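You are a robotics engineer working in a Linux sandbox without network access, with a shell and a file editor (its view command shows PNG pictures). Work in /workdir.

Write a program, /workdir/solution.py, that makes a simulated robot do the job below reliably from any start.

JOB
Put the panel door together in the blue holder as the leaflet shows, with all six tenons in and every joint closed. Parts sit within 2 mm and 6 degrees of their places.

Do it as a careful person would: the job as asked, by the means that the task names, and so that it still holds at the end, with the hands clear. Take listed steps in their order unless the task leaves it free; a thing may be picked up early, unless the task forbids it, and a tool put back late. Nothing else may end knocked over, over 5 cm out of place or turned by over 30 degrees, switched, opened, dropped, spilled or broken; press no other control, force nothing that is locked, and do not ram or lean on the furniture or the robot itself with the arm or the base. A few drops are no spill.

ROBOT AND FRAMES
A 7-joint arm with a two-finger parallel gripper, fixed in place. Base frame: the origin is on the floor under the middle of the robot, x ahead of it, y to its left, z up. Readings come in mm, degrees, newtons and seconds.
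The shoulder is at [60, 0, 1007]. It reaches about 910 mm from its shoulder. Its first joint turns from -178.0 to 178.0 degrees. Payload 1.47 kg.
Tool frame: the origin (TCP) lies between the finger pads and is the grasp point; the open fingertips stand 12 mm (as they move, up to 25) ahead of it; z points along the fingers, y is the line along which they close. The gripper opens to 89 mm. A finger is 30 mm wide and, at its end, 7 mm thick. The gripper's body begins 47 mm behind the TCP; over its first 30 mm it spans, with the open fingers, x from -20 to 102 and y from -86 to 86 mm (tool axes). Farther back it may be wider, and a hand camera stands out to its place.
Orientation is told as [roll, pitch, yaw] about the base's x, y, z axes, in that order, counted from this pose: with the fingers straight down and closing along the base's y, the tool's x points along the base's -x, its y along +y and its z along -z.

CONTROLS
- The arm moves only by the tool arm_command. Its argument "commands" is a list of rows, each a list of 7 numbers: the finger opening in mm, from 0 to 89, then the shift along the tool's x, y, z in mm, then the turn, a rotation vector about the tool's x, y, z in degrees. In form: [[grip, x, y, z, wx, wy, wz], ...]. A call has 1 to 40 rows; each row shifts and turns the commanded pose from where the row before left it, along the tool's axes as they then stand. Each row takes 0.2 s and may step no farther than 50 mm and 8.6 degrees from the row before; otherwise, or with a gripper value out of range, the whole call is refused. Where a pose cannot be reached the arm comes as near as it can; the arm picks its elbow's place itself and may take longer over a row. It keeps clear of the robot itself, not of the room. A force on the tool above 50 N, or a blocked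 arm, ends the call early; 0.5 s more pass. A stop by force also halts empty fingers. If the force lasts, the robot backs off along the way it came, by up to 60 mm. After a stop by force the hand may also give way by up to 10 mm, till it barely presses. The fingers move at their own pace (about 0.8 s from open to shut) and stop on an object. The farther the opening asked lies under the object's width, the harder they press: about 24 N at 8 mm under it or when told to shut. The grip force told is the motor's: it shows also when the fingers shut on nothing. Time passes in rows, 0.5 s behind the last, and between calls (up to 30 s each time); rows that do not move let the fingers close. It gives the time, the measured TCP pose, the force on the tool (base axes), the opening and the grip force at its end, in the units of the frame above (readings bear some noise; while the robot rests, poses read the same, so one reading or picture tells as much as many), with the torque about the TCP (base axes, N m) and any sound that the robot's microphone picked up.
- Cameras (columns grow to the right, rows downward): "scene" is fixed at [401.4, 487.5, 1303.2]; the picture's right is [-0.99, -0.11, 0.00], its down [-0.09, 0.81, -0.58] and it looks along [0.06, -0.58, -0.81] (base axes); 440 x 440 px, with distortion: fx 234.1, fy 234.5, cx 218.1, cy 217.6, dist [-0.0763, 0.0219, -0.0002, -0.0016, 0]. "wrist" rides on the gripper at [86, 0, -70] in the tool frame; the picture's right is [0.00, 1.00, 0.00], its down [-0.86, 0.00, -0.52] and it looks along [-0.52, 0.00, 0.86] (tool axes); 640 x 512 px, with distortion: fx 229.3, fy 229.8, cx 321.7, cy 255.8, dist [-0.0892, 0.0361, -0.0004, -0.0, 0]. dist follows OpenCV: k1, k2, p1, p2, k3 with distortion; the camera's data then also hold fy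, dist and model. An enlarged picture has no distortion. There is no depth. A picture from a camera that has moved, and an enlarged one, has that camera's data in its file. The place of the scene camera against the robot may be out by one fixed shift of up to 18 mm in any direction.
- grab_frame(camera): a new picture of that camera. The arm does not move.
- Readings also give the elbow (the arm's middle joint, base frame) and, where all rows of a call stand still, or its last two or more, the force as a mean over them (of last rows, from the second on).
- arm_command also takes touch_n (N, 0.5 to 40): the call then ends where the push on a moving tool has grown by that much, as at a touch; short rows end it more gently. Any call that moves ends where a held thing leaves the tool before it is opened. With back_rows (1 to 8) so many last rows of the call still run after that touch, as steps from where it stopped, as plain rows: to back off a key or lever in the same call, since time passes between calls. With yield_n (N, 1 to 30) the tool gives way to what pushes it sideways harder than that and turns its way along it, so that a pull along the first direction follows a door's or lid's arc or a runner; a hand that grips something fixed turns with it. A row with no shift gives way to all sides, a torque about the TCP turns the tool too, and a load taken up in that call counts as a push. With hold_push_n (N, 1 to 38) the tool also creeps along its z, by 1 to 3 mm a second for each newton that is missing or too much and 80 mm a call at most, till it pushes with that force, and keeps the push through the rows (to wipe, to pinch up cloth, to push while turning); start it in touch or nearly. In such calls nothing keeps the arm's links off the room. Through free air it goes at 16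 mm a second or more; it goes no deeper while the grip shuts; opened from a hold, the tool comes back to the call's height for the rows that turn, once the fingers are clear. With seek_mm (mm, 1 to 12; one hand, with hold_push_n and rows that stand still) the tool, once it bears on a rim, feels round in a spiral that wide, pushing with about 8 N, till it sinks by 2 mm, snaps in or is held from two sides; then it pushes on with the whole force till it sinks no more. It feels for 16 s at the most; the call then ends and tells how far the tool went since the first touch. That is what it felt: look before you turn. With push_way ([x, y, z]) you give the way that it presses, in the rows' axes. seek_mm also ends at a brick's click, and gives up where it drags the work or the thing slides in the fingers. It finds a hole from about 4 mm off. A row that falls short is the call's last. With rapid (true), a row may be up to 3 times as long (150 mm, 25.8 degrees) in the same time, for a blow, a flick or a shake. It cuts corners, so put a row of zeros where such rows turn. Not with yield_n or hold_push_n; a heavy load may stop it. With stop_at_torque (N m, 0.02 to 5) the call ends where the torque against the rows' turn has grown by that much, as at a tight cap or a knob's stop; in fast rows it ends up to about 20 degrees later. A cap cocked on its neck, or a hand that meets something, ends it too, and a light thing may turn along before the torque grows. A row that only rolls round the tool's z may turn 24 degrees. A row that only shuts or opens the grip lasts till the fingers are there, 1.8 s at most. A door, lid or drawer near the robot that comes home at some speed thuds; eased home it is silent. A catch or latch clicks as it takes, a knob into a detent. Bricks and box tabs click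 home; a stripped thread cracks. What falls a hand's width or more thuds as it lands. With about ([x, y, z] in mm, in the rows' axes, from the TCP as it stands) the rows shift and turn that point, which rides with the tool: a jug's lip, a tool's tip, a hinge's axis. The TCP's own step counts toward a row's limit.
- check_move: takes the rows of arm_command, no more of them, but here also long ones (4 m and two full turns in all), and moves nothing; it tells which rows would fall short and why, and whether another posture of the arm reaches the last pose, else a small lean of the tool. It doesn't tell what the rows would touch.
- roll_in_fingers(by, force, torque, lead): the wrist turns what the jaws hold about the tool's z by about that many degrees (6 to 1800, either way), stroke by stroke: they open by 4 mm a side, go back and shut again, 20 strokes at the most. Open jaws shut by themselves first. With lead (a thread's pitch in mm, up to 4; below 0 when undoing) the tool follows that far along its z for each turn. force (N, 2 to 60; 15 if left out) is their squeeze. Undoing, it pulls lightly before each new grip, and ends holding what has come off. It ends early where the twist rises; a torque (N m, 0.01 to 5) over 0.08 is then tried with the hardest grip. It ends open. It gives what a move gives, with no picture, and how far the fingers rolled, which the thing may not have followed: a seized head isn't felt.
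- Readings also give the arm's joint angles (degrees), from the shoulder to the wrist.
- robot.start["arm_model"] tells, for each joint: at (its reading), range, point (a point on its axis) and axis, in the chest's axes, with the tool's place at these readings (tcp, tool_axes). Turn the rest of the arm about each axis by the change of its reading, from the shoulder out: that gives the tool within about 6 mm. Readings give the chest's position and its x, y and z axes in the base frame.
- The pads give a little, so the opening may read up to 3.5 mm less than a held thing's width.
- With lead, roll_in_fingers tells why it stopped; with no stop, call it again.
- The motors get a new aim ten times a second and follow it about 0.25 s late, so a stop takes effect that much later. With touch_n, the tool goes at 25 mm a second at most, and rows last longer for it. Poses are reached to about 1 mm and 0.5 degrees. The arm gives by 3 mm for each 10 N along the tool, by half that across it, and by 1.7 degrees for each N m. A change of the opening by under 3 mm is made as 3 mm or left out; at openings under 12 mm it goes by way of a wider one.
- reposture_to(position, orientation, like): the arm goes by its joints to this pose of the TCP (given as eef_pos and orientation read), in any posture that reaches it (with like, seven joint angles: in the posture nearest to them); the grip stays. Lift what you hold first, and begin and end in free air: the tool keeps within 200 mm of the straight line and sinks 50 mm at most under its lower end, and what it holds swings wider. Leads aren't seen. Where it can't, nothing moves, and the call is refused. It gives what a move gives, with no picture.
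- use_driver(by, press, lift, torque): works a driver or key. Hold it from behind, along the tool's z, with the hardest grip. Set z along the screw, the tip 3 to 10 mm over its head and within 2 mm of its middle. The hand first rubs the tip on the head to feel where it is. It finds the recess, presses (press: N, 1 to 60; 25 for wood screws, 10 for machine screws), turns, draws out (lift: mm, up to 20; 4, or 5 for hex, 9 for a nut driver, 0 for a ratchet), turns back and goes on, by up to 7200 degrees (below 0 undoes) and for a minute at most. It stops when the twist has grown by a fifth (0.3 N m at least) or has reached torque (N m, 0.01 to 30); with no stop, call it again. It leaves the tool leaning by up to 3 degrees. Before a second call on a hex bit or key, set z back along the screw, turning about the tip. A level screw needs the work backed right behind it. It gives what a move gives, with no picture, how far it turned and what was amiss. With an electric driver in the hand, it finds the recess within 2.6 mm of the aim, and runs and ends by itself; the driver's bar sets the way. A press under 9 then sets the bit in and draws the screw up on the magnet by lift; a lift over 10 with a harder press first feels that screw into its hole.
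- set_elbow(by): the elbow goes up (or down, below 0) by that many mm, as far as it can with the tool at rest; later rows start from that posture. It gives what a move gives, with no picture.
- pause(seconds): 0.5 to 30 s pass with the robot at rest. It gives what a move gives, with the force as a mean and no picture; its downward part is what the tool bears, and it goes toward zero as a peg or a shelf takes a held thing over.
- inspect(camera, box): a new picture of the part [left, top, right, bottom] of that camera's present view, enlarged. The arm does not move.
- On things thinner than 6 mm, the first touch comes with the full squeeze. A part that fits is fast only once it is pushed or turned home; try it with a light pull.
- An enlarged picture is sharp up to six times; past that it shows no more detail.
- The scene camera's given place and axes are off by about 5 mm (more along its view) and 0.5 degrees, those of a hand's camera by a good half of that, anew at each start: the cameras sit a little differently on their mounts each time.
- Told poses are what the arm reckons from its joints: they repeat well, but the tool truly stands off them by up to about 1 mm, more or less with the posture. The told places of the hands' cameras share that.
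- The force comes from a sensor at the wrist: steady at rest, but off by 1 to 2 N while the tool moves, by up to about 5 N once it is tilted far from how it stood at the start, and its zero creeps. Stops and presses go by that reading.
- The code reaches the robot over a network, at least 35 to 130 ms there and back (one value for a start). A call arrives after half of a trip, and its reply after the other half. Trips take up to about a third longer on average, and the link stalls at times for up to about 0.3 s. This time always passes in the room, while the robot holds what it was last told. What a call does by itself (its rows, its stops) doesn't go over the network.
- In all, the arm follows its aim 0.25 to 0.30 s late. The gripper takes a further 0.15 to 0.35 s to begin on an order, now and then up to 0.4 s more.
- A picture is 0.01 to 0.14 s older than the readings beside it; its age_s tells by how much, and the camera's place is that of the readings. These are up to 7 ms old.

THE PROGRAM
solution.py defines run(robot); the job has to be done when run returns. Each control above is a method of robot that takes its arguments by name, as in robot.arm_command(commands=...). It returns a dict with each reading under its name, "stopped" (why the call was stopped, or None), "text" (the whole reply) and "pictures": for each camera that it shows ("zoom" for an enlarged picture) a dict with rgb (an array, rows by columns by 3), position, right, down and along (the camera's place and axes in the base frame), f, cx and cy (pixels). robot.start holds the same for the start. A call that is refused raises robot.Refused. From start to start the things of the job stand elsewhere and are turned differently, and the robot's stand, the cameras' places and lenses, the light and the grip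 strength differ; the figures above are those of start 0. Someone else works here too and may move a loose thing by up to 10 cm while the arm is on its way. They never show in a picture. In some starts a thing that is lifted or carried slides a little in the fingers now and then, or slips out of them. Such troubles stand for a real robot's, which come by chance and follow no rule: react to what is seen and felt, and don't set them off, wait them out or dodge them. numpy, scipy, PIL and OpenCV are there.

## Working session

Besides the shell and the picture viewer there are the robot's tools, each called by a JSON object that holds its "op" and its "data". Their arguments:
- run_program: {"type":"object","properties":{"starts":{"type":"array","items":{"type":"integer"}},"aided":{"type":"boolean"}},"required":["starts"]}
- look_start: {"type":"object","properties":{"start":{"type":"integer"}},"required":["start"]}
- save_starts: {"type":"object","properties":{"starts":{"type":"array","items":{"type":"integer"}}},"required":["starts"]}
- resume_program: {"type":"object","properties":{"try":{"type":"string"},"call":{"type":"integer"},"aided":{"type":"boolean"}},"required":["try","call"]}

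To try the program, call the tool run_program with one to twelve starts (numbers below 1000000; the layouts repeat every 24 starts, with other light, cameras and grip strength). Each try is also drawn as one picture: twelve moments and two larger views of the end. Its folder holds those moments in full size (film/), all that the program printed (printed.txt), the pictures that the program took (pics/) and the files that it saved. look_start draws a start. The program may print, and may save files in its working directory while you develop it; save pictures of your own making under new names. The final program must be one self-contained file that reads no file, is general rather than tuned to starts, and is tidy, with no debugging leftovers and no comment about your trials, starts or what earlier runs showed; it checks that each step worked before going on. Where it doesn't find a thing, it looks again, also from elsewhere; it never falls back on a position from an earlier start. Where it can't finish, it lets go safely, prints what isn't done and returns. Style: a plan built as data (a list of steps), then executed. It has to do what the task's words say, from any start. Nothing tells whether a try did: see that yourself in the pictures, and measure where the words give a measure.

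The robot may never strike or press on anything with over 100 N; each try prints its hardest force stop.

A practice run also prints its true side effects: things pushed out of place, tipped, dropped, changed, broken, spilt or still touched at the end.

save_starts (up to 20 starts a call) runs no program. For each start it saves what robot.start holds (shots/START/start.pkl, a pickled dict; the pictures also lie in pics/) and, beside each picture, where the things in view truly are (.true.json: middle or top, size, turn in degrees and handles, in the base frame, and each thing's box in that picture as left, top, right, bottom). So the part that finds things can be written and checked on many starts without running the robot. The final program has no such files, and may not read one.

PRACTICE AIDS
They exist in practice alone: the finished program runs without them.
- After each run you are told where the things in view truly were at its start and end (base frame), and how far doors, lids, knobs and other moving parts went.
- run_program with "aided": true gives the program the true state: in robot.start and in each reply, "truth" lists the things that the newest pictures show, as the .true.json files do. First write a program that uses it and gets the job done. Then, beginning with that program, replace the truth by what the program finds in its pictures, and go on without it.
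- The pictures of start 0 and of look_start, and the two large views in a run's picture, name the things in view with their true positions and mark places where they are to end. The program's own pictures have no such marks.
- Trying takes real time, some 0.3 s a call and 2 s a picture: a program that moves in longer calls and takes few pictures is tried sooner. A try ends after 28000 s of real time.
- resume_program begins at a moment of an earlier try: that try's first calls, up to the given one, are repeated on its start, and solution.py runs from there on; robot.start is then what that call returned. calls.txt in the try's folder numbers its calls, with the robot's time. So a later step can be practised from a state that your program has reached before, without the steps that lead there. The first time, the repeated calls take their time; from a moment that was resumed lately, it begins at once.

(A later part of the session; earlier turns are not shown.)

```bash
cd /workdir/dev; cat p8_job.py
```

```text
# ---------------------------------------------------------------- the plan

@dataclass(eq=False)
class Seat:
    """Where a part belongs in the holder's frame, how deep it slides in, and where it enters.

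    A part with a drop is let go that far above its seat, which leaves room for a deeper grip.
    One that sticks higher than its slack is drawn out again, instead of being pressed home.
    On the way in it stops at some depths, is wiggled there if it bears, and may bear with a given push.
    The arm drifts aside as it bears; a part that is to be centred is brought back before it is let go.
    One that has play between fixed stops is first shifted by its sway, to feel where they are.
    """
    shape: Shape
    pose: np.ndarray
    depth: float
    mouths: list
    drop: float = 0.0
    slack: float = 9.5
    stops: tuple = (3.5, 7.5)
    wiggles: tuple = (1.0, 1.8, 2.6)
    push: float = 6.0
    centred: bool = True
    sway: float = 0.0


@dataclass
class Step:
    title: str
    seats: list


JOINTS = (-JOINT_SPACING, 0, JOINT_SPACING)
PLAN = [
    Step("lower stile into the holder",
         [Seat(STILE, shift(0, 0, 20), 17.5, [(x, 0, 12) for x in (-150, 150)], slack=3.5, sway=2.5)]),
    Step("three tenons into the lower stile",
         [Seat(TENON, shift(x, 0, 39.5), 18.5, [(x, 0, 40)], 5, centred=False) for x in JOINTS]),
    Step("three rails onto the tenons, grooves inward",
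         [Seat(END_RAIL if x else MIDDLE_RAIL, shift(x, 0, 102.5) @ spin(Z * 180 * (x > 0)), 17.5, [(x, 0, 48)])
          for x in JOINTS]),
    Step("two panels down the grooves",
         [Seat(PANEL, shift(x, 0, 102), 132, [(x + side, 0, 165) for side in (-70, 70)],
               slack=12, stops=(3, 6, 9, 13), wiggles=(), push=1.5) for x in (-75, 75)]),
    Step("three tenons into the rails",
         [Seat(TENON, shift(x, 0, 164.5), 18.5, [(x, 0, 165)], 6, centred=False) for x in JOINTS]),
    Step("upper stile onto the tenons",
         [Seat(STILE, shift(0, 0, 185) @ spin(X * 180), 17.5, [(x, 0, 172) for x in (-150, 150)])]),
]


# ---------------------------------------------------------------- doing the job

SEATING_TOLERANCE = 1.5
# Sideways shifts of the aim, along and through the door, for one attempt after another.
PROBES = [(0, 0), (0, 0), (1.7, 0), (-1.7, 0), (0, 1.2), (0, -1.2),
          (1.7, 1.2), (-1.7, -1.2), (1.7, -1.2), (-1.7, 1.2), (3.4, 0), (-3.4, 0)]
SIDEWAYS_STIFFNESS = 6.0
MOST_SETBACKS, MOST_MOVES = 7, 90


class Joiner:
    """Carries out the plan, one part after another."""

    def __init__(self, robot):
        self.arm = Arm(robot)
        self.place = Workplace(self.arm)
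        self.camera, self.planner = self.place.camera, self.place.planner
        self.held = self.grasp = self.grip = None
        self.closed_up = False
        self.troubles = (Setback, robot.Refused, ValueError, cv2.error)

    def open_seats(self, step):
        return [seat for seat in step.seats if all(part.seat is not seat for part in self.place.parts)]

    def loose(self):
        return [part for part in self.place.parts if part.seat is None]

    def fittings(self, part, seats, obstacles):
        """Yields for each seat the part's best transfer to it, or None."""
        transfer = self.planner.mover(part.shape, part.pose, obstacles)
        for seat in seats:
            goal = raised(self.place.holder @ seat.pose, seat.drop)
            yield transfer([goal], seat.depth + ENTRY - seat.drop) if seat.shape is part.shape else None

    def free_spots(self, part, obstacles, tallest=np.inf):
        """Free places on the board for a part, each as the poses that it could take there; the best first."""
        shape, holder = part.shape, self.place.holder
        standing = Boxes(*(values[obstacles.corners()[:, 2].reshape(-1, 8).max(1) > holder[2, 3] - 5]
                           for values in (obstacles.poses, obstacles.halves)))
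        if shape is PANEL:
            slots = [holder @ slot for slot in PANEL_SLOTS if not standing.contain(carry(holder @ slot, [Z]))[0]]
            yield slots
            yield [raised(slot, shape.half[0] - shape.half[2]) @ spin(Y * 90) for slot in slots]
            return
        # A stile that lies flat can only be turned over by standing it on its end, which comes last.
        for resting in sorted(shape.restings, key=lambda way: np.abs(way[2, :3]) @ shape.half > TRAVEL_HEIGHT):
            height = BOARD_TOP + np.abs(resting[2, :3]) @ shape.half
            if height > tallest / 2:
                continue
            poses = [holder @ shift(x, y, height) @ spin(Z * yaw) @ resting
                     for x in range(-360, 361, 40) for y in range(-200, 81, 20) for yaw in (0, 90)]
            rooms = [shape.hull.at(pose).clearance(standing + part.hull, 45)
                     - np.linalg.norm(pose[:2, 3] - self.arm.kinematics.shoulder[:2]) / 100 for pose in poses]
            for index in np.argsort(rooms)[::-1][:12:2]:
                turned = [frame((spin(Z * turn) @ poses[index])[:3, :3], poses[index][:3, 3])
                          for turn in range(0, 360, 45)]
                yield [pose for pose in turned if shape.hull.at(pose).clearance(standing) > 8]

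    def fits(self, part, seats, obstacles):
        return any(self.fittings(part, seats, obstacles))

    def parking(self, part, seats, obstacles, twice=False):
        """A transfer to a free spot from where the part can go to one of the seats, if any are given.

        With `twice`, it may have to be set down once more on its way there.
        """
        shape, move_to = part.shape, self.planner.mover(part.shape, part.pose, obstacles)
        for goals in self.free_spots(part, obstacles, np.inf if seats else TRAVEL_HEIGHT):
            while goals and (transfer := move_to(goals, LIFT)):
                parked = Part(shape, transfer.goal)
                if not seats or (self.parking if twice else self.fits)(parked, seats, obstacles):
                    return transfer
                goals = [goal for goal in goals
                         if not any(np.allclose(goal @ turn, transfer.goal) for turn in shape.symmetries)]
        return None

    def scooping(self, part, obstacles):
        """A way to scoop up a lying panel and a free place to stand it in from straight above, or None."""
        for scoop in self.planner.scoops(part.shape, part.pose, obstacles):
            grasp = scoop.grasp
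            goals = [goal @ turn for goals in self.free_spots(part, obstacles) for goal in goals
                     for turn in part.shape.symmetries if lean_of(goal @ turn @ grasp.tool) < 5]
            for goal in sorted(goals, key=lambda goal: abs(self.arm.kinematics.twist(goal @ grasp.tool))):
                if (self.planner.reaches(raised(goal @ grasp.tool, LIFT))
                        and self.planner.tightness(goal @ grasp.tool, grasp, obstacles, LIFT) < np.inf):
                    return scoop, goal
        return None

    def rescue(self, part, seats, obstacles):
        """What to do with a part that no plain grasp brings on, as a function to call; or None."""
        if scooping := self.scooping(part, obstacles):
            return partial(self.scoop_up, part, *scooping)
        if transfer := self.parking(part, seats, obstacles, twice=True):
            return partial(self.park, part, transfer)
        for tool, way in self.planner.pushes(part.shape, part.pose, obstacles, OVER_THE_TABLE.at(self.place.holder)):
            pushed = Part(part.shape, shift(way) @ part.pose)
            if self.scooping(pushed, obstacles) or self.planner.can_take(part.shape, pushed.pose, obstacles):
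                return partial(self.push, part, tool, way)
        return None

    def advance(self, seats):
        """Fits one part into one of the seats, or moves a part so that this becomes possible."""
        def urgency(pair):
            return len(self.planner.attempts(parts[pair[0]].pose)), -costs[pair]

        parts = [part for part in self.loose() if any(seat.shape is part.shape for seat in seats)]
        if not parts:
            raise Setback(f"no {seats[0].shape.name} is in sight")
        transfers = [list(self.fittings(part, seats, self.place.obstacles(part))) for part in parts]
        costs = np.array([[transfer.cost if transfer else np.inf for transfer in row] for row in transfers])
        # Awkward parts and awkward seats go first, while there is most room; spare parts that stand upright may wait.
        spare = len(parts) > len(seats)
        fallen = [spare and abs(part.pose[2, 2]) < 0.9 for part in parts]
        for_parts = [(i, row.argmin()) for i, row in enumerate(costs)]
        for_seats = [(column.argmin(), j) for j, column in enumerate(costs.T) if np.isfinite(column).any()]
        urgent = [(i, j) for i, j in for_parts if fallen[i] or not spare] + for_seats
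        for i, j in dict.fromkeys(sorted(urgent, key=urgency) + for_parts):
            part, obstacles = parts[i], self.place.obstacles(parts[i])
            if transfers[i][j]:
                return self.fit_part(part, transfers[i][j], seats[j])
            if transfer := self.parking(part, seats, obstacles):
                return self.park(part, transfer)
            if fallen[i] and (rescue := self.rescue(part, seats, obstacles)):
                return rescue()
        self.make_way(parts, seats)

    def make_way(self, parts, seats):
        """Gets one of the parts out of an awkward place, or moves a neighbour that hems it in."""
        def parks_neighbour(helps):
            for part, other in itertools.product(parts, self.loose()):
                if (other is not part and part.hull.clearance(other.hull, 150) < 150
                        and helps(part, seats, self.place.obstacles(part, other))
                        and (transfer := self.parking(other, (), self.place.obstacles(other)))):
                    self.park(other, transfer)
                    return True
            return False

        if parks_neighbour(self.fits):
            return
        for part in parts:
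            if rescue := self.rescue(part, seats, self.place.obstacles(part)):
                return rescue()
        if not parks_neighbour(self.rescue):
            raise Setback(f"no {parts[0].shape.name} can be taken as it lies")

    def push(self, part, tool, way):
        """Feels for the ground behind a part with the closed fingertips, and pushes the part along."""
        self.arm.opening = 0.0
        self.place.travel(raised(tool, LIFT))
        self.place.parts.remove(part)
        self.arm.move(raised(tool, -3), 3, touch_n=3)
        start = raised(self.arm.aim, 1.5)
        self.arm.follow([start] * 2 + straight(start, shift(way + unit(way) * 4) @ start, 5), touch_n=10)
        self.arm.move(raised(shift(unit(way) * -4) @ self.arm.aim, LIFT), 10)
        raise Setback(f"the {part.shape.name} had to be pushed to where it can be taken")

    def prepare(self, part, grasp):
        self.arm.opening = grasp.opening
        self.planner.tried.append((part.pose[:3, 3], part.pose @ grasp.tool))

    def fit_part(self, part, transfer, seat):
        self.prepare(part, transfer.grasp)
        goal = self.place.measure_seat(seat, transfer.tool) @ raised(transfer.goal, -seat.drop)
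        self.pick(part, transfer.grasp)
        felt = self.insert(goal, seat, 12)
        seen = self.release(goal, (0.7, 0.7, 3, 0.7, 0.4, 0.7))[2, 3] - goal[2, 3]
        part.pose, part.seat = goal, seat
        if felt - seat.drop > SEATING_TOLERANCE or seen > 2 * SEATING_TOLERANCE:
            self.press_home(part)

    def park(self, part, transfer):
        self.prepare(part, transfer.grasp)
        self.pick(part, transfer.grasp)
        self.set_down(transfer.goal)
        if part.shape is STILE:
            self.place.tell_mortises(part)

    def scoop_up(self, part, scoop, goal):
        """Pinches a lying panel at a free edge, swings it up, and stands it in its rack."""
        self.arm.opening = scoop.opening
        self.place.examine(part, scoop.path[0], scoop.grasp.contact)
        # The lower fingertip may brush the ground, so that it surely gets under the edge.
        before, pinch, *swing = raised(part.pose @ scoop.path, -1.5)
        self.place.parts.remove(part)
        self.arm.move(before, 10, touch_n=4)
        self.arm.move(pinch, 5, touch_n=10)
        self.arm.set_fingers(0)
        part.pose = goal
        self.take(part, scoop.grasp, inverse(scoop.grasp.tool), swing + [raised(swing[-1], LIFT)])
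        self.measure_grip(knocked=True)
        self.set_down(goal)

    def set_down(self, goal):
        part, pose = self.held, inverse(self.place.holder) @ goal
        depth = 22 if part.shape is PANEL else 13
        self.insert(goal, Seat(part.shape, pose, depth, [pose[:3, 3]], slack=np.inf, centred=False), 4)
        part.pose = levelled(self.release(goal, leeway(part.shape, 1.5)))

    def pick(self, part, grasp):
        self.place.examine(part, grasp.tool, grasp.contact)
        tool = part.pose @ grasp.tool
        self.place.parts.remove(part)
        self.arm.move(backed(tool, STAND_OFF - 8))
        self.arm.move(tool, 10, touch_n=5)
        if distance(self.arm.tool, tool)[0] < 3:
            self.arm.set_fingers(0)
        if abs(self.arm.gap - grasp.width) > 3:
            self.let_go(grasp.opening)
            raise Setback(f"the {part.shape.name} was missed")
        # The pads centre the part and square it; along them it stays as it stood.
        slide = difference(self.arm.tool, tool) * (1, 0, 1, 0, 1, 0)
        bottom = part.hull.corners()[:, 2].min()
        leaning = [other.hull.corners()[:, 2].max() for other in self.loose() if part.hull.clearance(other.hull) < 1.5]
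        top = self.planner.within_reach(raised(self.arm.aim, max(leaning, default=bottom) - bottom + LIFT))
        self.take(part, grasp, nudge(slide) @ inverse(grasp.tool), straight(self.arm.aim, top, 10))

    def take(self, part, grasp, grip, lift):
        """Notes how a part sits in the closed fingers, and lifts it."""
        self.held, self.grasp, self.grip = part, grasp, grip
        self.place.load = part.shape.hull.at(grip)
        self.arm.follow(lift, touch_n=15)
        self.check_grip()

    def check_grip(self):
        if self.arm.gap < self.grasp.width - 3:
            name = self.held.shape.name
            self.held, self.place.load = None, Boxes()
            raise Setback(f"the {name} slipped out of the fingers")

    def fit_held(self, pose, knocked):
        """Fits the held part in new views, beginning near the pose that it is thought to have."""
        def fits(guesses):
            starts = [axes @ nudge((aside, 0, 0, 0, turn, 0)) @ inverse(axes) @ pose for aside, _, turn, *_ in guesses]
            return [(fit_edges(shape, raised(start, -down), views, spread, axes=axes), doubt)
                    for start, (_, down, _, spread, doubt) in zip(starts, guesses)]

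        def best(choices):
            return max(choices, key=lambda choice: choice[0].merit - choice[1])[0]

        shape, closing = self.held.shape, self.arm.tool[:3, 1]
        contact = carry(pose, self.grasp.contact)
        views = [self.camera.zoom(np.r_[[contact], np.clip(
            shape.hull.at(pose).corners(), contact - (70, 70, 140), contact + 70)])]
        if shape is PANEL:
            corners = carry(pose, CORNERS[CORNERS[:, 1] > 0] * shape.half * (1, 0, 1))
            views += [self.camera.zoom(around(corner, 5))
                      for corner in corners[views[0].sees(corners, shape.hull.grown(-2).at(pose))]]
        level = unit(np.cross(closing, Z))
        axes = frame(np.c_[level, closing, np.cross(level, closing)], contact)
        choices = fits([(0, 0, 0, (0.5, 0.5, 2.5, 0.4, 0.2, 0.3), 0), (0, 12, 0, (0.5, 0.5, 4, 0.4, 0.2, 0.3), 0.1)])
        # A panel is seen edge-on, which hardly tells a small turn from a slide.
        turned = knocked or shape is not PANEL
        if turned:
            choices += fits([(0, 0, 0, (3, 0.5, 3, 0.4, 3, 0.3), 0.03 if knocked else 0.08)])
        if best(choices).merit < 1:
            choices += fits([(aside, down, turn, (4, 0.5, 4, 0.4, 3 if turned else 0.3, 0.3), 0.2)
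                             for aside in (0, 14, -14) for down in (0, 11, 22, 33)
                             for turn in ((0, 11, -11) if turned else (0,))])
        return best(choices)

    def measure_grip(self, knocked):
        """Finds how the part sits in the fingers: it may have slid, or have been turned."""
        for _ in range(2):
            self.check_grip()
            pose = self.arm.tool @ self.grip
            fit = self.fit_held(pose, knocked)
            if fit.support > 0.5:
                self.grip = inverse(self.arm.tool) @ fit.pose
                self.place.load = self.held.shape.hull.at(self.grip)
            if distance(pose, fit.pose)[0] < 8:
                break

    def above(self, goal):
        return (self.arm.tool @ self.grip - goal)[2, 3]

    def lower(self, height, force):
        """Lowers the held part by that much, unless it bears before; tells whether it got there."""
        end = raised(self.arm.aim, -height)
        arrived = self.arm.follow(straight(self.arm.aim, end, 3) + [end] * 2, touch_n=force)
        self.check_grip()
        return arrived

    def wiggle(self, radius):
        """Moves the held part once round a level circle."""
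        middle = self.arm.aim
        self.arm.follow([shift(carry(spin(Z * turn), X * radius)) @ middle for turn in range(0, 361, 30)]
                        + [middle] * 3)

    def enters(self, goal, seat):
        """Works the part's end into the mouth in short steps; tells whether it went in."""
        def caught(firmly):
            push, twist = (self.arm.force - force)[2], (self.arm.torque - torque) @ self.arm.tool[:3, 1]
            # A part that is caught at one end would swing in the fingers long before it pushes hard.
            return push > firmly or (push > 1.5 and abs(twist) > 0.1)

        force, torque = self.arm.force, self.arm.torque
        for inside in seat.stops:
            if not self.lower(self.above(goal) - seat.depth + inside, 10):
                return False
            for radius in seat.wiggles:
                if caught(2.5):
                    self.wiggle(radius)
            if caught(seat.push):
                return False
            aside = (self.arm.force - force) * (1, 1, 0)
            if np.linalg.norm(aside) > 3:
                self.arm.follow([shift(aside / SIDEWAYS_STIFFNESS) @ self.arm.aim] * 3)
        return True

    def centre(self, tool, sway, mouths):
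        """Brings the hand to a pose, or else midway between the stops that the held part meets within the sway."""
        ways = [side * way for way in self.place.holder[:3, :2].T for side in (1, -1)] if sway else []
        middle = np.zeros(3)
        for way in ways:
            self.arm.follow([shift(way * sway) @ tool] * 3)
            middle += way * (way @ (self.arm.tool - tool)[:3, 3]) / 2
        self.arm.settle_at(shift(middle) @ tool, mouths)

    def insert(self, goal, seat, force):
        """Slides the held part in, feeling about if it meets the rim; returns how far it stays above its goal."""
        def over(pose, height):
            return raised(pose, seat.depth + height) @ inverse(self.grip)

        mouths = carry(self.place.holder, seat.mouths)
        self.place.travel(self.planner.within_reach(over(goal, HOVER)))
        for attempt, probe in enumerate(PROBES):
            self.measure_grip(knocked=attempt > 0)
            aim = shift(self.place.holder[:3, :2] @ probe) @ goal
            if self.arm.settle_at(over(aim, 3), mouths) and self.enters(goal, seat):
                self.lower(self.above(goal) - (seat.drop or -2 - force / 2), force)
                if (height := self.above(goal)) < seat.slack:
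                    if seat.centred:
                        self.centre(over(aim, height - seat.depth), seat.sway, mouths)
                    return height
            self.arm.follow(straight(self.arm.aim, over(aim, ENTRY), 10)
                            + [self.planner.within_reach(over(aim, HOVER / 2))] * 2)
            self.arm.resync()
        raise Setback(f"the {self.held.shape.name} does not go in")

    def let_go(self, opening):
        self.arm.set_fingers(opening)
        self.held, self.place.load = None, Boxes()
        self.arm.move(backed(self.arm.aim), 15)

    def release(self, goal, spread):
        """Lets go of the part and checks that it stays; returns its pose as seen."""
        part = self.held
        self.let_go(self.grasp.opening)
        view = self.camera.zoom(around(carry(goal, self.grasp.contact), min(part.shape.half.max() + 10, 65)))
        fit = fit_edges(part.shape, goal, [view], spread, self.place.screens().grown(-0.3))
        if fit.support < 0.55:
            raise Setback(f"the {part.shape.name} did not stay in place")
        self.place.parts.append(part)
        return fit.pose

    def press_home(self, part):
        """Presses a part down with the closed fingertips, and feels whether it is in its seat."""
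        self.arm.opening = 0.0
        spots = [(x, 0, 0) for x in JOINTS] if part.shape is STILE else [(0, 0, 0)]
        along = self.place.holder[:3, 0]
        for spot in self.place.nearest_first(carry(part.pose, spots) + Z * part.shape.half[2]):
            tools = [touching(spot, heading(along) + side, along[:2] * lean)
                     for lean in range(0, 31, 10) for side in (0, 180)]
            tool = next((tool for tool in tools if self.planner.reaches(raised(tool, 25))), tools[-1])
            self.place.travel(raised(tool, 25))
            self.arm.move(raised(tool, -14), 3, touch_n=20)
            above = (self.arm.tool - tool)[2, 3]
            self.arm.move(raised(tool, 25 + max(0, above)), 15)
            if above > 2 * SEATING_TOLERANCE:
                part.pose, part.seat = raised(part.pose, above), None
                raise Setback(f"the {part.shape.name} does not go home")

    def free_hand(self):
        """Puts a part that is still held back where it came from, or else straight down."""
        try:
            self.arm.rest()
            self.check_grip()
            part = self.held
            self.set_down(part.pose)
            self.place.parts.remove(part)
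        except self.troubles as setback:
            print(f"Setback: {setback}.")
            if self.held:
                self.arm.move(raised(self.arm.aim, -300), 5, touch_n=4)
                self.let_go(self.grasp.opening)

    def next_seats(self):
        """The open seats of the first step that is not done."""
        return next(filter(None, map(self.open_seats, PLAN)), [])

    def take_stock(self):
        """Looks over the table; a part that turns out to be in an open seat counts as fitted."""
        seats = self.next_seats() if self.place.holder is not None else []
        self.place.take_stock([(seat.shape, [seat.pose]) for seat in seats])
        for seat, part in itertools.product(seats, self.loose()):
            for turn in part.shape.symmetries if part.shape is seat.shape else ():
                goal = self.place.holder @ seat.pose @ turn
                if np.all(np.less(distance(goal, part.pose), (2.5, 4))):
                    part.pose, part.seat = goal, seat

    def close_up(self):
        """Presses the joints shut and looks the door over."""
        self.press_home(next(part for part in self.place.parts if part.seat is PLAN[-1].seats[0]))
        self.closed_up = True
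        if self.place.forget_moved(self.place.parts, self.place.wide_views(STATIONS[1:4])):
            raise Setback("a part has left the door")

    def work(self):
        """Does the steps in their order, taking stock anew after each setback; returns what is not done."""
        setbacks, stale = Counter(), True
        for _ in range(MOST_MOVES):
            if self.closed_up and not self.next_seats():
                break
            try:
                if stale:
                    self.take_stock()
                stale = False
                if self.next_seats():
                    self.advance(self.next_seats())
                else:
                    self.close_up()
            except self.troubles as setback:
                print(f"Setback: {setback}.")
                if self.held:
                    self.free_hand()
                stale, fitted = True, [part for part in self.place.parts if part.seat]
                setbacks[len(fitted)] += 1
                if setbacks[len(fitted)] > MOST_SETBACKS:
                    break
                if setbacks[len(fitted)] % 3 == 0:
                    # What is believed about the loose parts may be wrong, so they are all sought anew.
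                    self.place.parts = fitted
        self.arm.move(self.planner.within_reach(raised(self.arm.aim, 40)), touch_n=10)
        return [step.title for step in PLAN if self.open_seats(step)] + ["closing the joints"] * (not self.closed_up)


def run(robot):
    undone = Joiner(robot).work()
    for title in undone:
        print(f"Not done: {title}.")
    if not undone:
        print("The door is put together.")
```

```bash
cd /workdir/dev; cat p3_shapes.py; cat p7_look.py
```

```text
# ---------------------------------------------------------------- the kit

def ring(*corners):
    return list(zip(corners, corners[1:] + corners[:1]))


def oblong(x0, x1, y0, y1):
    return [(x0, y0), (x1, y0), (x1, y1), (x0, y1)]


def rim(outline, z):
    return ring(*[(x, y, z) for x, y in outline])


def prism(outline, z0, z1):
    """The edges of an upright prism."""
    return rim(outline, z0) + rim(outline, z1) + [((x, y, z0), (x, y, z1)) for x, y in outline]


def blocks(spans):
    return [edge for span in spans for edge in prism(oblong(*span[:4]), *span[4:])]


def centred(*halves):
    return [(-x, x, -y, y, -z, z) for x, y, z in halves]


class Shape:
    """A thing's edges and solid, its colour, and the half turns that leave it the same."""

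    def __init__(self, name, edges, solid, colour=None, half_turns=()):
        self.name, self.colour = name, colour
        self.edges = np.array(edges, float)
        self.solid = solid if isinstance(solid, Boxes) else Boxes.spanning(*solid)
        self.half = np.abs(self.edges).max((0, 1))
        self.hull = Boxes(np.eye(4), self.half)
        self.symmetries = [np.eye(4)] + [spin(axis * 180) for axis in half_turns]

    def only(self, edges, solid=None):
        return Shape(self.name, edges, solid or self.solid, self.colour)

    @cached_property
    def plain(self):
        """The shape without its grooves and mortises."""
        return self if self.colour == "pale" else self.only(blocks(centred(self.half)), self.hull)

    @cached_property
    def restings(self):
        """The different ways in which it can rest on one of its faces."""
        ways = []
        for way in RESTING + [spin(X * 180) @ way for way in RESTING]:
            if not any(np.allclose((way @ turn)[2], other[2]) for turn in self.symmetries for other in ways):
                ways.append(way)
        return ways


RESTING = [np.eye(4), spin(Y * 90), spin(X * 90)]
JOINT_SPACING = 150.0
BOARD_TOP, TABLE_TOP = -10.0, -19.0
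STILE_SLOTS = [edge for x0, x1, y in [(-160.2, -139.8, 4.2), (-137.7, -12.3, 3.5), (-10.2, 10.2, 4.2),
                                      (12.3, 137.7, 3.5), (139.8, 160.2, 4.2)]
               for edge in rim(oblong(x0, x1, -y, y), 20)]
RAIL_GROOVE = [edge for y in (-3.5, 3.5)
               for edge in ring((12.3, y, -62.5), (20, y, -62.5), (20, y, 62.5), (12.3, y, 62.5))[:3]]


def rail_shape(name, both_grooved):
    grooved = [(20, -10), (20, -3.5), (12.3, -3.5), (12.3, 3.5), (20, 3.5), (20, 10)]
    other = grooved if both_grooved else [(20, -10), (20, 10)]
    mortise = oblong(-10.2, 10.2, -4.2, 4.2)
    edges = prism(grooved + [(-x, -y) for x, y in other], -62.5, 62.5) + rim(mortise, 62.5) + rim(mortise, -62.5)
    spans = [(-20, 20, 3.5, 10, -62.5, 62.5), (-20, 20, -10, -3.5, -62.5, 62.5),
             (-12.3 if both_grooved else -20, 12.3, -10, 10, -62.5, 62.5)]
    return Shape(name, edges, spans, "brown", [X, Y, Z] if both_grooved else [X])


def tenon_shape():
    def octagon(x, y, cut):
        half = [(x, cut - y), (x, y - cut), (x - cut, y), (cut - x, y)]
        return half + [(-a, -b) for a, b in half]

    tip = octagon(8.8, 2.8, 1.3)
    edges = prism(octagon(10, 4, 2), -16, 16) + rim(tip, 18) + rim(tip, -18)
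    spans = centred((10, 2, 16), (9, 3, 16), (8, 4, 16), (8.8, 1.5, 18), (7.5, 2.8, 18))
    return Shape("tenon", edges, spans, "pale", [X, Y, Z])


def panel_shape():
    tip = oblong(-59.8, 59.8, -1.8, 1.8)
    edges = prism(oblong(-61, 61, -3, 3), -67, 67) + rim(tip, 69) + rim(tip, -69)
    return Shape("panel", edges, centred((61, 3, 67), (59.8, 1.8, 69)), "pale", [X, Y, Z])


def holder_shape():
    spans = [(-185, 185, -40, 40, BOARD_TOP, 0)]
    for end in (1, -1):
        spans += [(end * 170.7, end * 180.5, -18, 18, 0, 14)]
        spans += [(end * 90, end * 150, side * 10.7, side * 18.5, 0, 17.5) for side in (1, -1)]
    return Shape("holder", blocks(spans), spans, "blue")


def leaflet_shape():
    """Its origin lies on the table, under the middle of the sheet's lower edge."""
    print_marks = [edge for span in [(8.5, 192, 25, 64.5), (16, 184.3, 40, 49.5), (-210, 210, 0, 300)]
                   for edge in rim(oblong(*span), 0)]
    solid = Boxes.spanning((-210, 210, 0, 300, -4, 0)).at(LEAFLET_FACE) + Boxes.spanning((-210, 210, 1, 193, 0, 4))
    return Shape("leaflet", carry(LEAFLET_FACE, print_marks), solid)


# The parts board and its racks are told in the holder's frame.
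BOARD_SPAN = (-390, 390, -225, 105, TABLE_TOP, BOARD_TOP)
RACK_SPANS = [(-332, -268, -86, 86, BOARD_TOP, 10), (-357, -213, -201, -114, BOARD_TOP, 2),
              (250, 270, -150, 4, BOARD_TOP, 12), (330, 350, -150, 4, BOARD_TOP, 12)]
LEVELS = sorted({TABLE_TOP, BOARD_TOP, 0.0, *(span[5] for span in RACK_SPANS)})
TENON_SOCKETS = [shift(x, y, 8) for y in (-130, -185) for x in (-235, -285, -335)]
PANEL_SLOTS = [shift(300, y, 59) for y in (-23, -123)]
LEAFLET_FACE = shift(0, 0, 5.7) @ spin(X * 60)
LEAFLET_MARK = carry(LEAFLET_FACE, (100, 45, 0))

STILE = Shape("stile", blocks(centred((170, 10, 20))) + STILE_SLOTS, centred((170, 10, 20)), "brown", [Z])
END_RAIL = rail_shape("end rail", False)
MIDDLE_RAIL = rail_shape("middle rail", True)
TENON = tenon_shape()
PANEL = panel_shape()
HOLDER = holder_shape()
LEAFLET = leaflet_shape()
RACKS = Shape("racks", blocks(RACK_SPANS), RACK_SPANS, "pale")
BOARD = Shape("parts board", blocks([BOARD_SPAN]), [BOARD_SPAN])
FINGERS = Shape("open fingers", [
    edge for side in (1, -1) for edge in np.array([
        ((15.65, 51.87, -6), (15.65, 51.87, 6)), ((15.49, 47.3, 10.35), (15.49, 50.7, 10.35)),
        ((-8, 44.4, 10.49), (10, 44.4, 10.49)), ((-14.13, 44.4, -21), (-14.13, 44.4, 5))]) * (1, side, 1)], [])


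def assembly(things):
    """One shape out of several, each given with its pose."""
    solid = sum((shape.solid.at(pose) for shape, pose in things), Boxes())
    edges = np.concatenate([carry(pose, shape.edges) for shape, pose in things])
    return Shape("assembly", edges, solid)


# Their edges are rounded, so that they look a little lower than they are.
FIXTURES = assembly([(shape, shift(Z * -0.35)) for shape in (HOLDER, RACKS, BOARD)])


# ---------------------------------------------------------------- looking

KIT = {STILE: 2, MIDDLE_RAIL: 1, END_RAIL: 2, PANEL: 2, TENON: 6}
RAILS = (END_RAIL, MIDDLE_RAIL)
# Places over the table for wide views: x and y in the holder's frame, and the tool's outward lean.
STATIONS = [(300, -170, 15), (140, -100, 22), (-40, -110, 28), (-230, -70, 35), (-400, -130, 30), (-260, -250, 15)]
MORE_STATIONS = [(-330, 20, 20), (-130, 60, 10), (90, 60, 10), (330, 30, 20), (170, -270, 0), (-60, -270, 0)]
STATION_HEIGHT = 300.0
# The empty hand passes over the tallest loose part, since that may have been moved.
TRAVEL_HEIGHT = 160.0


class Camera:
    """The wrist camera, with what has been learnt about its mount and its colours."""

    def __init__(self, arm):
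        self.arm, self.mount, self.board_tint = arm, np.eye(4), (-0.05, -0.1)
        self.first = self.view(arm.robot.start["pictures"]["wrist"])

    def view(self, picture):
        return View(picture, self.arm.tool, self.arm.gap + 1, self)

    def wide(self):
        return self.view(self.arm.robot.grab_frame(camera="wrist")["pictures"]["wrist"])

    def zoom(self, points):
        """An enlarged view of as many of the points as the camera has before it."""
        size = np.array(self.first.rgb.shape[1::-1])
        pixels = np.clip(self.first.project(carry(self.first.tool @ inverse(self.arm.tool), points)), 0, size)
        half = size / 2 * np.clip(((np.ptp(pixels, axis=0) + 16) / size).max(), 1 / 6, 1)
        middle = np.clip((pixels.min(0) + pixels.max(0)) / 2, half, size - half)
        box = np.r_[middle - half, middle + half].round().astype(int).tolist()
        return self.view(self.arm.robot.inspect(camera="wrist", box=box)["pictures"]["zoom"])

    def calibrate(self, holder, views):
        """Finds the mount from the fixtures and the open fingers; returns the holder's pose, or None."""
        fit = fit_edges(FIXTURES, holder, views, (3, 3, 5, 0.2, 0.1, 0.4, 3, 3, 5, 0.3, 0.3, 0.3))
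        self.mount = fit.mount @ self.mount
        fingers = self.zoom(carry(self.arm.tool, FINGERS.edges.reshape(-1, 3)))
        fingers.hand = Boxes()
        for spread in (2.5, 0.5):
            pads = fit_edges(FINGERS, fingers.tool, [fingers], [spread] * 3 + [0.01] * 3)
            held = 0.01 if pads.support > 0.85 else spread
            if pads.support > 0.85:
                self.mount = inverse(pads.pose) @ fingers.tool @ self.mount
            fit = fit_edges(FIXTURES, levelled(fit.pose), views,
                            [spread] * 3 + [0.1, 0.05, 0.3] + [held] * 3 + [0.3] * 3)
            self.mount = fit.mount @ self.mount
        if fit.support < 0.6:
            self.mount = np.eye(4)
            return None
        bare = carry(fit.pose, [(x, y, BOARD_TOP) for x in range(-200, 200, 10) for y in (-60, 60, 85)])
        self.board_tint = np.median(np.concatenate(
            [tints(sample(view.smoothed, view.project(bare)))[view.sees(bare, Boxes())] for view in views]), axis=0)
        return levelled(fit.pose)


def levelled(pose, limit=1.5):
    """The pose with one axis set truly upright, if it nearly is."""
    axis = pose[:3, np.argmax(np.abs(pose[2, :3]))]
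    axis = axis * np.sign(axis[2])
    tilt = angle_between(axis, Z)
    turn = spin(unit(np.cross(axis, Z)) * tilt * (tilt < limit))
    return frame((turn @ pose)[:3, :3], pose[:3, 3])


def leeway(shape, length, lengthwise=1):
    """The spread of a pose that moves the shape's corners by about that length, or more along its long sides."""
    return np.r_[length * np.where(shape.half > 50, lengthwise, 1),
                 np.degrees(0.7 * length / np.sqrt((shape.half ** 2).sum() - shape.half ** 2))]


def around(point, size):
    return point + CORNERS * size


@dataclass(eq=False)
class Part:
    shape: Shape
    pose: np.ndarray
    seat: object = None

    @property
    def hull(self):
        return self.shape.hull.at(self.pose)


class Workplace:
    """What is known about the things on the table, and the ways to learn it."""

    def __init__(self, arm):
        self.arm, self.camera, self.planner = arm, Camera(arm), Planner(arm.kinematics)
        self.holder = self.leaflet = None
        self.parts = []
        self.load = Boxes()

    def things(self, *without):
        things = [(shape, self.holder) for shape in (HOLDER, RACKS, BOARD)]
        if self.leaflet is not None:
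            things.append((LEAFLET, self.leaflet))
        return things + [(part.shape, part.pose) for part in self.parts if part not in without]

    def screens(self, *without):
        return sum((shape.solid.at(pose) for shape, pose in self.things(*without)), Boxes())

    def obstacles(self, *without):
        solids = [(shape.hull if shape in KIT else shape.solid).at(pose) for shape, pose in self.things(*without)]
        return sum(solids, FURNITURE.at(self.holder))

    def route_to(self, pose):
        carried = hand_boxes(self.arm.gap) + self.load
        if self.arm.opening > self.arm.gap + 3 or not len(self.load.poses):
            carried = carried + finger_boxes(self.arm.opening)
        far = np.linalg.norm((pose - self.arm.aim)[:2, 3]) > 100 and not len(self.load.poses)
        return self.planner.route(self.arm.aim, pose, carried, self.obstacles(),
                                  self.holder[2, 3] + TRAVEL_HEIGHT * far)

    def travel(self, pose):
        """Goes to a pose by a free way; by way of a place high over the table if the arm is in a corner."""
        for again in (False, True):
            if again or self.arm.is_wound_up():
                self.rise()
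            path = self.route_to(pose)
            if path and self.arm.follow(path + [pose]):
                self.arm.resync()
                return self.arm.keep_elbow_up()
            if path and self.arm.stopped:
                raise Setback(f"the arm was stopped on its way ({self.arm.stopped})")
        raise Setback("there is no free way for the hand")

    def outlook(self, place, lean):
        """The tool over a place, leaning away from the robot, with its camera on the far side."""
        bearing = self.arm.kinematics.bearing(place)
        return self.planner.within_reach(tool_pose(place, bearing + 180, carry(spin(Z * bearing), -Y * lean)[:2]))

    def stations(self, places=STATIONS):
        poses = [self.outlook(carry(self.holder, (x, y, STATION_HEIGHT)), lean) for x, y, lean in places]
        return [pose for pose in poses if self.planner.room(pose, hand_boxes(WIDE_OPEN), self.obstacles()) > 12]

    def wide_views(self, places=STATIONS):
        self.arm.opening = WIDE_OPEN
        stations, views = self.stations(places), []
        if stations and distance(self.arm.aim, stations[-1])[0] < distance(self.arm.aim, stations[0])[0]:
            stations.reverse()
        for station in stations:
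            self.travel(station)
            views.append(self.camera.wide())
        return views

    def close_views(self, points):
        """Enlarged views of the points, from the two nearest stations that have them in sight."""
        def remoteness(station):
            local = carry(self.camera.first.tool @ inverse(station), points)
            eye = carry(station, CAMERA_PLACE)
            hidden = ~self.camera.first.sees(local, Boxes()) | self.screens().hide(points, eye)
            return np.linalg.norm(points.mean(0) - eye) + 500 * hidden.mean()

        views = []
        for station in sorted(self.stations(STATIONS + MORE_STATIONS), key=remoteness)[:2]:
            self.travel(station)
            views.append(self.camera.zoom(points))
        return views

    def look_at(self, point, tool, size, height=110):
        """An enlarged view round a point, as near as is safe, with the tool turned as given or else upright."""
        for way, extra in itertools.product((tool, tool_pose(point, yaw_of(tool))), range(0, 240, 20)):
            pose = self.planner.within_reach(shift(point - carry(way, (0.4 * extra, 0, height + extra))) @ way)
            if self.planner.room(pose, hand_boxes(self.arm.opening), self.obstacles()) > 15:
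                self.travel(pose)
                return self.camera.zoom(around(point, size))
        raise Setback("there is no room for a close look")

    def rise(self, radius=415, bearing=8):
        """Lifts the hand over everything, then takes it by the joints to a place over the table."""
        place = self.arm.kinematics.shoulder + carry(spin(Z * bearing), (radius, 0, 85))
        if self.holder is not None:
            swing = np.linalg.norm(self.load.corners(), axis=1).max(initial=0)
            place[2] = max(place[2], self.obstacles().corners()[:, 2].max() + swing + 85)
        top = self.planner.within_reach(raised(self.arm.aim, max(0, place[2] - self.arm.aim[2, 3])))
        self.arm.move(top, touch_n=15)
        if self.arm.stopped or self.arm.tool[2, 3] < place[2] - 40:
            raise Setback("the hand cannot be lifted")
        self.arm.reposture(self.outlook(place, 15))

    def find_fixtures(self):
        """Finds the holder and calibrates the camera on it; returns the wide views taken for that."""
        for radius, bearing in itertools.product((415, 330, 520), (8, 35, -20, 65, -50)):
            self.rise(radius, bearing)
            self.holder = find_holder(self.camera.wide())
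            if self.holder is not None:
                views = self.wide_views()
                self.holder = self.camera.calibrate(self.holder, views)
                if self.holder is not None:
                    return views
        raise Setback("the holder was not found")

    def missing(self, *shapes):
        return sum(KIT[shape] for shape in shapes) - sum(part.shape in shapes for part in self.parts)

    def is_gone(self, part, views):
        """Whether the views show the part's place without its colour and without its edges."""
        fill = Evidence(views, part.shape, self.things(part)).fill(part.shape, part.pose)
        if fill is None or part.shape is TENON:
            return (fill or 0) < -0.4
        # A fitted part that is partly hidden, or pushed askew by another, still shows its edges.
        return fill < 0.1 and not (part.seat and any(
            fit_edges(part.shape, part.pose, views, leeway(part.shape, play), self.screens(part)).support > least
            for play, least in ((1, 0.5), (4, 0.58))))

    def forget_moved(self, parts, views):
        """Forgets those of the parts that the views show to be gone; tells whether there were any."""
        gone = [part for part in parts if self.is_gone(part, views)]
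        self.parts = [part for part in self.parts if part not in gone]
        return bool(gone)

    def check_places(self):
        """Raises a setback if a part in sight has left its place."""
        wide = [self.camera.wide()]
        for part in self.parts:
            if self.is_gone(part, wide) and self.is_gone(part, [self.camera.zoom(part.hull.corners())]):
                self.parts.remove(part)
                raise Setback(f"the {part.shape.name} has been moved")

    def take_stock(self, likely):
        """Brings the list of parts up to date. Places where a shape is likely to be are looked at first."""
        views = self.find_fixtures() if self.holder is None else self.wide_views()
        self.leaflet = next((pose for pose in (find_leaflet(views, self.holder), self.leaflet)
                             if pose is not None), None)
        # A fitted tenon may be hidden by a part that has fallen onto it, so it is judged last.
        tenons = [part for part in self.parts if part.seat and part.shape is TENON]
        self.forget_moved([part for part in self.parts if part not in tenons], views)
        for shape, poses in [(TENON, TENON_SOCKETS), (PANEL, PANEL_SLOTS), *likely]:
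            self.look_for(shape, [self.holder @ pose for pose in poses])
        self.search_table(views, only_sure=True)
        if self.missing(*KIT):
            self.search_table(views + self.wide_views(MORE_STATIONS), only_sure=False)
        self.forget_moved(tenons, views)

    def look_for(self, shape, poses):
        """Adds the parts that close views show at these poses."""
        def vacant(pose):
            return self.missing(shape) and all(distance(part.pose, pose)[0] > 12 for part in self.parts)

        poses = list(filter(vacant, poses))
        views = poses and self.close_views(carry(shift(Z * 3), shape.hull.at(*poses).corners()))
        # A panel may lean either way in its slot.
        tilts = [shift(Z * -55) @ spin(X * tilt) @ shift(Z * 55) for tilt in ((0, 4, -4) if shape is PANEL else (0,))]
        for pose in poses:
            fit = max((fit_edges(shape, pose @ tilt, views, leeway(shape, 1.2, 4), self.screens()) for tilt in tilts),
                      key=lambda fit: fit.merit)
            if fit.sure and fit.support > 0.68 and fit.points > 40 and vacant(fit.pose):
                self.parts.append(Part(shape, levelled(fit.pose)))

    def search_table(self, views, only_sure):
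        """Adds the missing parts that the wide views show anywhere on the table."""
        found = []
        for shapes in ((STILE,), RAILS, (PANEL,), (TENON,)):
            while self.missing(*shapes) and (part := self.find(shapes[0], views, only_sure)):
                found.append(part)
                self.parts.append(part)
        for part in found:
            if part.shape.colour == "brown":
                self.find_again(part, views)
        for part in found:
            if part.shape is STILE:
                self.tell_mortises(part)
        second_grooves = {part: self.tell_grooves(part) for part in found if part.shape is END_RAIL}
        if second_grooves and self.missing(MIDDLE_RAIL):
            likeliest = max(second_grooves, key=second_grooves.get)
            if second_grooves[likeliest] > 0.6 or self.missing(END_RAIL) < 0:
                likeliest.shape = MIDDLE_RAIL

    def lattice(self, shape):
        """Points all over the table, fine enough to find a shape by, and their spacing."""
        step = max(3.0, 0.7 * shape.half.min())
        top = TABLE_TOP + step + min(130, 2 * shape.half.max() + 25)
        points = np.mgrid[-460:520:step, -280:330:step, TABLE_TOP + 2:top:step].reshape(3, -1).T
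        return carry(self.holder, points), step

    def find(self, shape, views, only_sure):
        """A part of that shape that is not known yet, or None. Pale ones are confirmed from near by."""
        points, step = self.lattice(shape)
        evidence, doubtful = Evidence(views, shape, self.things()), []
        for blob in evidence.blobs(points, step, 8 * shape.half.prod())[:8]:
            fit, best_views = self.search(shape, evidence, blob), views
            if fit and fit.support > 0.5 and shape.colour == "pale":
                middle, size = fit.pose[:3, 3], shape.half.max() + 10
                best_views = self.close_views(around(middle, size))
                close = Evidence(best_views, shape, self.things())
                seeds = close.hull(points[np.linalg.norm(points - middle, axis=1) < size])
                fit = self.search(shape, close, seeds, fit.pose)
            if fit and fit.support > 0.6:
                part = Part(shape, fit.pose)
                fit = self.refit(part, best_views, shape.plain)
                if fit.sure:
                    return part
                doubtful.append((fit.merit, part))
        return None if only_sure or not doubtful else max(doubtful, key=lambda pair: pair[0])[1]

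    def find_again(self, part, views):
        """Improves a poor fit, which may have taken in a neighbour that is known by now."""
        shape, points = part.shape, self.lattice(part.shape)[0]
        if fit_edges(shape.plain, part.pose, views, leeway(shape, 0.4), self.screens(part)).merit < 1.1:
            evidence = Evidence(views, shape, self.things(part))
            seeds = evidence.hull(points[part.hull.grown(30).contain(points)])
            rolled = [part.pose @ spin((shape.half > 50) * turn) for turn in range(0, 180, 20)]
            if fit := self.search(shape, evidence, seeds, *rolled):
                part.pose = fit.pose
                self.refit(part, views, shape.plain)

    def search(self, shape, evidence, seeds, *guesses):
        """The best fit of the shape to its colour about these points or at the guessed poses, or None."""
        fits = [fit_edges(shape.plain, pose, evidence.views, leeway(shape, 2, 3), evidence.solid)
                for pose in [*guesses, *evidence.search(shape, seeds, self.holder[2, 3] + TABLE_TOP)]]
        table = OVER_THE_TABLE.grown(30).at(self.holder)
        # The better its edges show, the less of its colour a part needs.
        fits = [fit for fit in fits if table.contain(fit.pose[None, :3, 3])[0] and (evidence.fill(shape, fit.pose) or 0)
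                > (0.1 if shape is TENON else 0.45 - max(0, fit.merit - 1))]
        return max(fits, key=lambda fit: fit.support * evidence.cover(shape, fit.pose[None])[0][0], default=None)

    def slot_votes(self, part, slots, turn):
        """Takes one close view of a part's slotted face after another.

        After each it yields, for the part's pose and for that pose turned, how many points
        of the slots have been in sight, and what share of them showed: a half, while there are none.
        """
        def slant(station):
            return -abs(unit(carry(station, CAMERA_PLACE) - part.pose[:3, 3]) @ part.pose[:3, 2])

        shape, screens, votes = part.shape, self.screens(part), np.zeros((2, 2))
        for station in sorted(self.stations(), key=slant):
            self.travel(station)
            views = [self.camera.zoom(carry(part.pose, CORNERS * np.minimum(shape.half, 65)))]
            pose = fit_edges(shape.plain, part.pose, views, leeway(shape, 1.5), screens).pose
            votes += [edge_votes(shape, slots, side, views, screens) for side in (pose, pose @ turn)]
            yield votes[:, 0], (votes[:, 1] + 1) / (votes[:, 0] + 2)

    def tell_mortises(self, stile):
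        """Turns a stile's pose so that its mortises are where the views show them."""
        lead, turn = 0, spin(X * 180)
        for seen, shares in self.slot_votes(stile, STILE_SLOTS, turn):
            lead = (seen * (shares - 0.5)) @ (1, -1)
            if abs(lead) > 20 + 0.15 * seen.sum():
                break
        if lead < 0:
            stile.pose = stile.pose @ turn

    def tell_grooves(self, rail):
        """Turns a rail's pose so that it has a groove where an end rail has; returns how clearly a second shows."""
        shares, turn = np.zeros(2), spin(Z * 180)
        for count, (seen, shares) in enumerate(self.slot_votes(rail, RAIL_GROOVE, turn)):
            if count and seen.min() >= 10 and np.abs(shares - 0.45).min() > 0.2 and shares.max() > 0.45:
                break
        if shares[1] > shares[0]:
            rail.pose = rail.pose @ turn
        return shares.min()

    def refit(self, part, views, shape):
        """Fits a loose part anew. One that rests on a known top is level, and its height is known."""
        def bottom(pose):
            return shape.hull.at(pose).corners()[:, 2].min() - self.holder[2, 3]

        screens = self.screens(part)
        spread = leeway(shape, 1.2, 4)
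        free = fit_edges(shape, part.pose, views, spread, screens)
        part.pose, pose = free.pose, levelled(free.pose, 4)
        upright = np.abs(pose[2, :3]) > 0.9999
        x, y, _ = carry(inverse(self.holder), pose[:3, 3])
        floor = min((level for level in LEVELS if level <= BOARD_TOP or FIXTURES.solid.contain([(x, y, level - 1)])[0]),
                    key=lambda level: abs(level - bottom(pose)))
        if upright.any() and abs(floor - bottom(pose)) < 4.4:
            spread = np.r_[np.where(upright, 0.25, 0.8), np.where(upright, spread[3:], 0.05)]
            if shape is PANEL:
                spread[3] = 1.5
            resting = fit_edges(shape, raised(pose, floor - bottom(pose)), views, spread, screens)
            if resting.support > free.support - 0.1:
                part.pose = raised(resting.pose, max(0, floor - bottom(resting.pose)))
        return free

    def examine(self, part, tool, contact):
        """Measures a part closely, ending with the hand before it. Tool and contact are in the part's frame."""
        shape, tool = part.shape, part.pose @ tool
        long = shape is STILE and abs(part.pose[2, 0]) < 0.5
        spots = carry(part.pose, [X * 150, X * -150] if long else [contact])
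        size = min(shape.half.max() + 6, 45)
        views = [self.look_at(spot, tool, size, 90) for spot in self.nearest_first(spots)]
        self.check_places()
        self.travel(backed(tool))
        views.append(self.camera.zoom(around(carry(part.pose, contact), size)))
        whole = self.refit(part, views, shape)
        if shape is END_RAIL:
            turned = fit_edges(shape, part.pose @ spin(Z * 180), views, leeway(shape, 0.4), self.screens(part))
            if turned.support > max(whole.support + 0.15, 0.75):
                part.pose = turned.pose
                raise Setback("the end rail has its groove on the other side")
        fits = [fit_edges(shape, part.pose, [view], leeway(shape, 0.4), self.screens(part)) for view in views]
        if whole.weakest < 0.3 or fits[-1].points < 20 or any(fit.support < 0.65 for fit in fits if fit.points >= 20):
            self.parts.remove(part)
            raise Setback(f"the {shape.name} is not where it was")

    def measure_mouth(self, mouth, tool, height):
        """Looks at one place where a part is to enter; returns how it stands off the drawing, or None."""
        hosts = [part for part in self.parts if part.seat and part.hull.grown(10).contain([mouth])[0]]
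        host = assembly([(part.shape, part.seat.pose) for part in hosts] or [(HOLDER, np.eye(4))])
        view = self.look_at(mouth, tool, (28, 28, 10), height)
        fit = fit_edges(host, self.holder, [view], (1.4, 1.2, 0.25, 0.15, 0.2, 0.5),
                        self.screens(*hosts).grown(-0.3), frame(self.holder[:3, :3], mouth))
        if fit.support > 0.55 and fit.weakest > 0.3:
            return fit.pose @ inverse(self.holder)
        self.check_places()
        return None

    def measure_seat(self, seat, tool):
        """Looks at what is to take a part; returns how it stands off the drawing."""
        mouths = np.array(self.nearest_first(carry(self.holder, seat.mouths)))
        # Seen from as far as the held part's end will be, errors of the camera's mount cancel out.
        height = np.linalg.norm(raised(tool, seat.depth + 14)[:3, 3] - mouths.mean(0))
        offsets = [offset for mouth in mouths if (offset := self.measure_mouth(mouth, tool, height)) is not None]
        if len(offsets) < 2:
            return next(iter(offsets), np.eye(4))
        seen = np.array([carry(offset, mouth) for offset, mouth in zip(offsets, mouths)])
        yaw = heading(seen[1] - seen[0]) - heading(mouths[1] - mouths[0])
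        return shift(seen.mean(0)) @ spin(Z * yaw) @ shift(-mouths.mean(0))

    def nearest_first(self, points):
        return sorted(points, key=lambda point: np.linalg.norm(point - self.arm.aim[:3, 3]))
```

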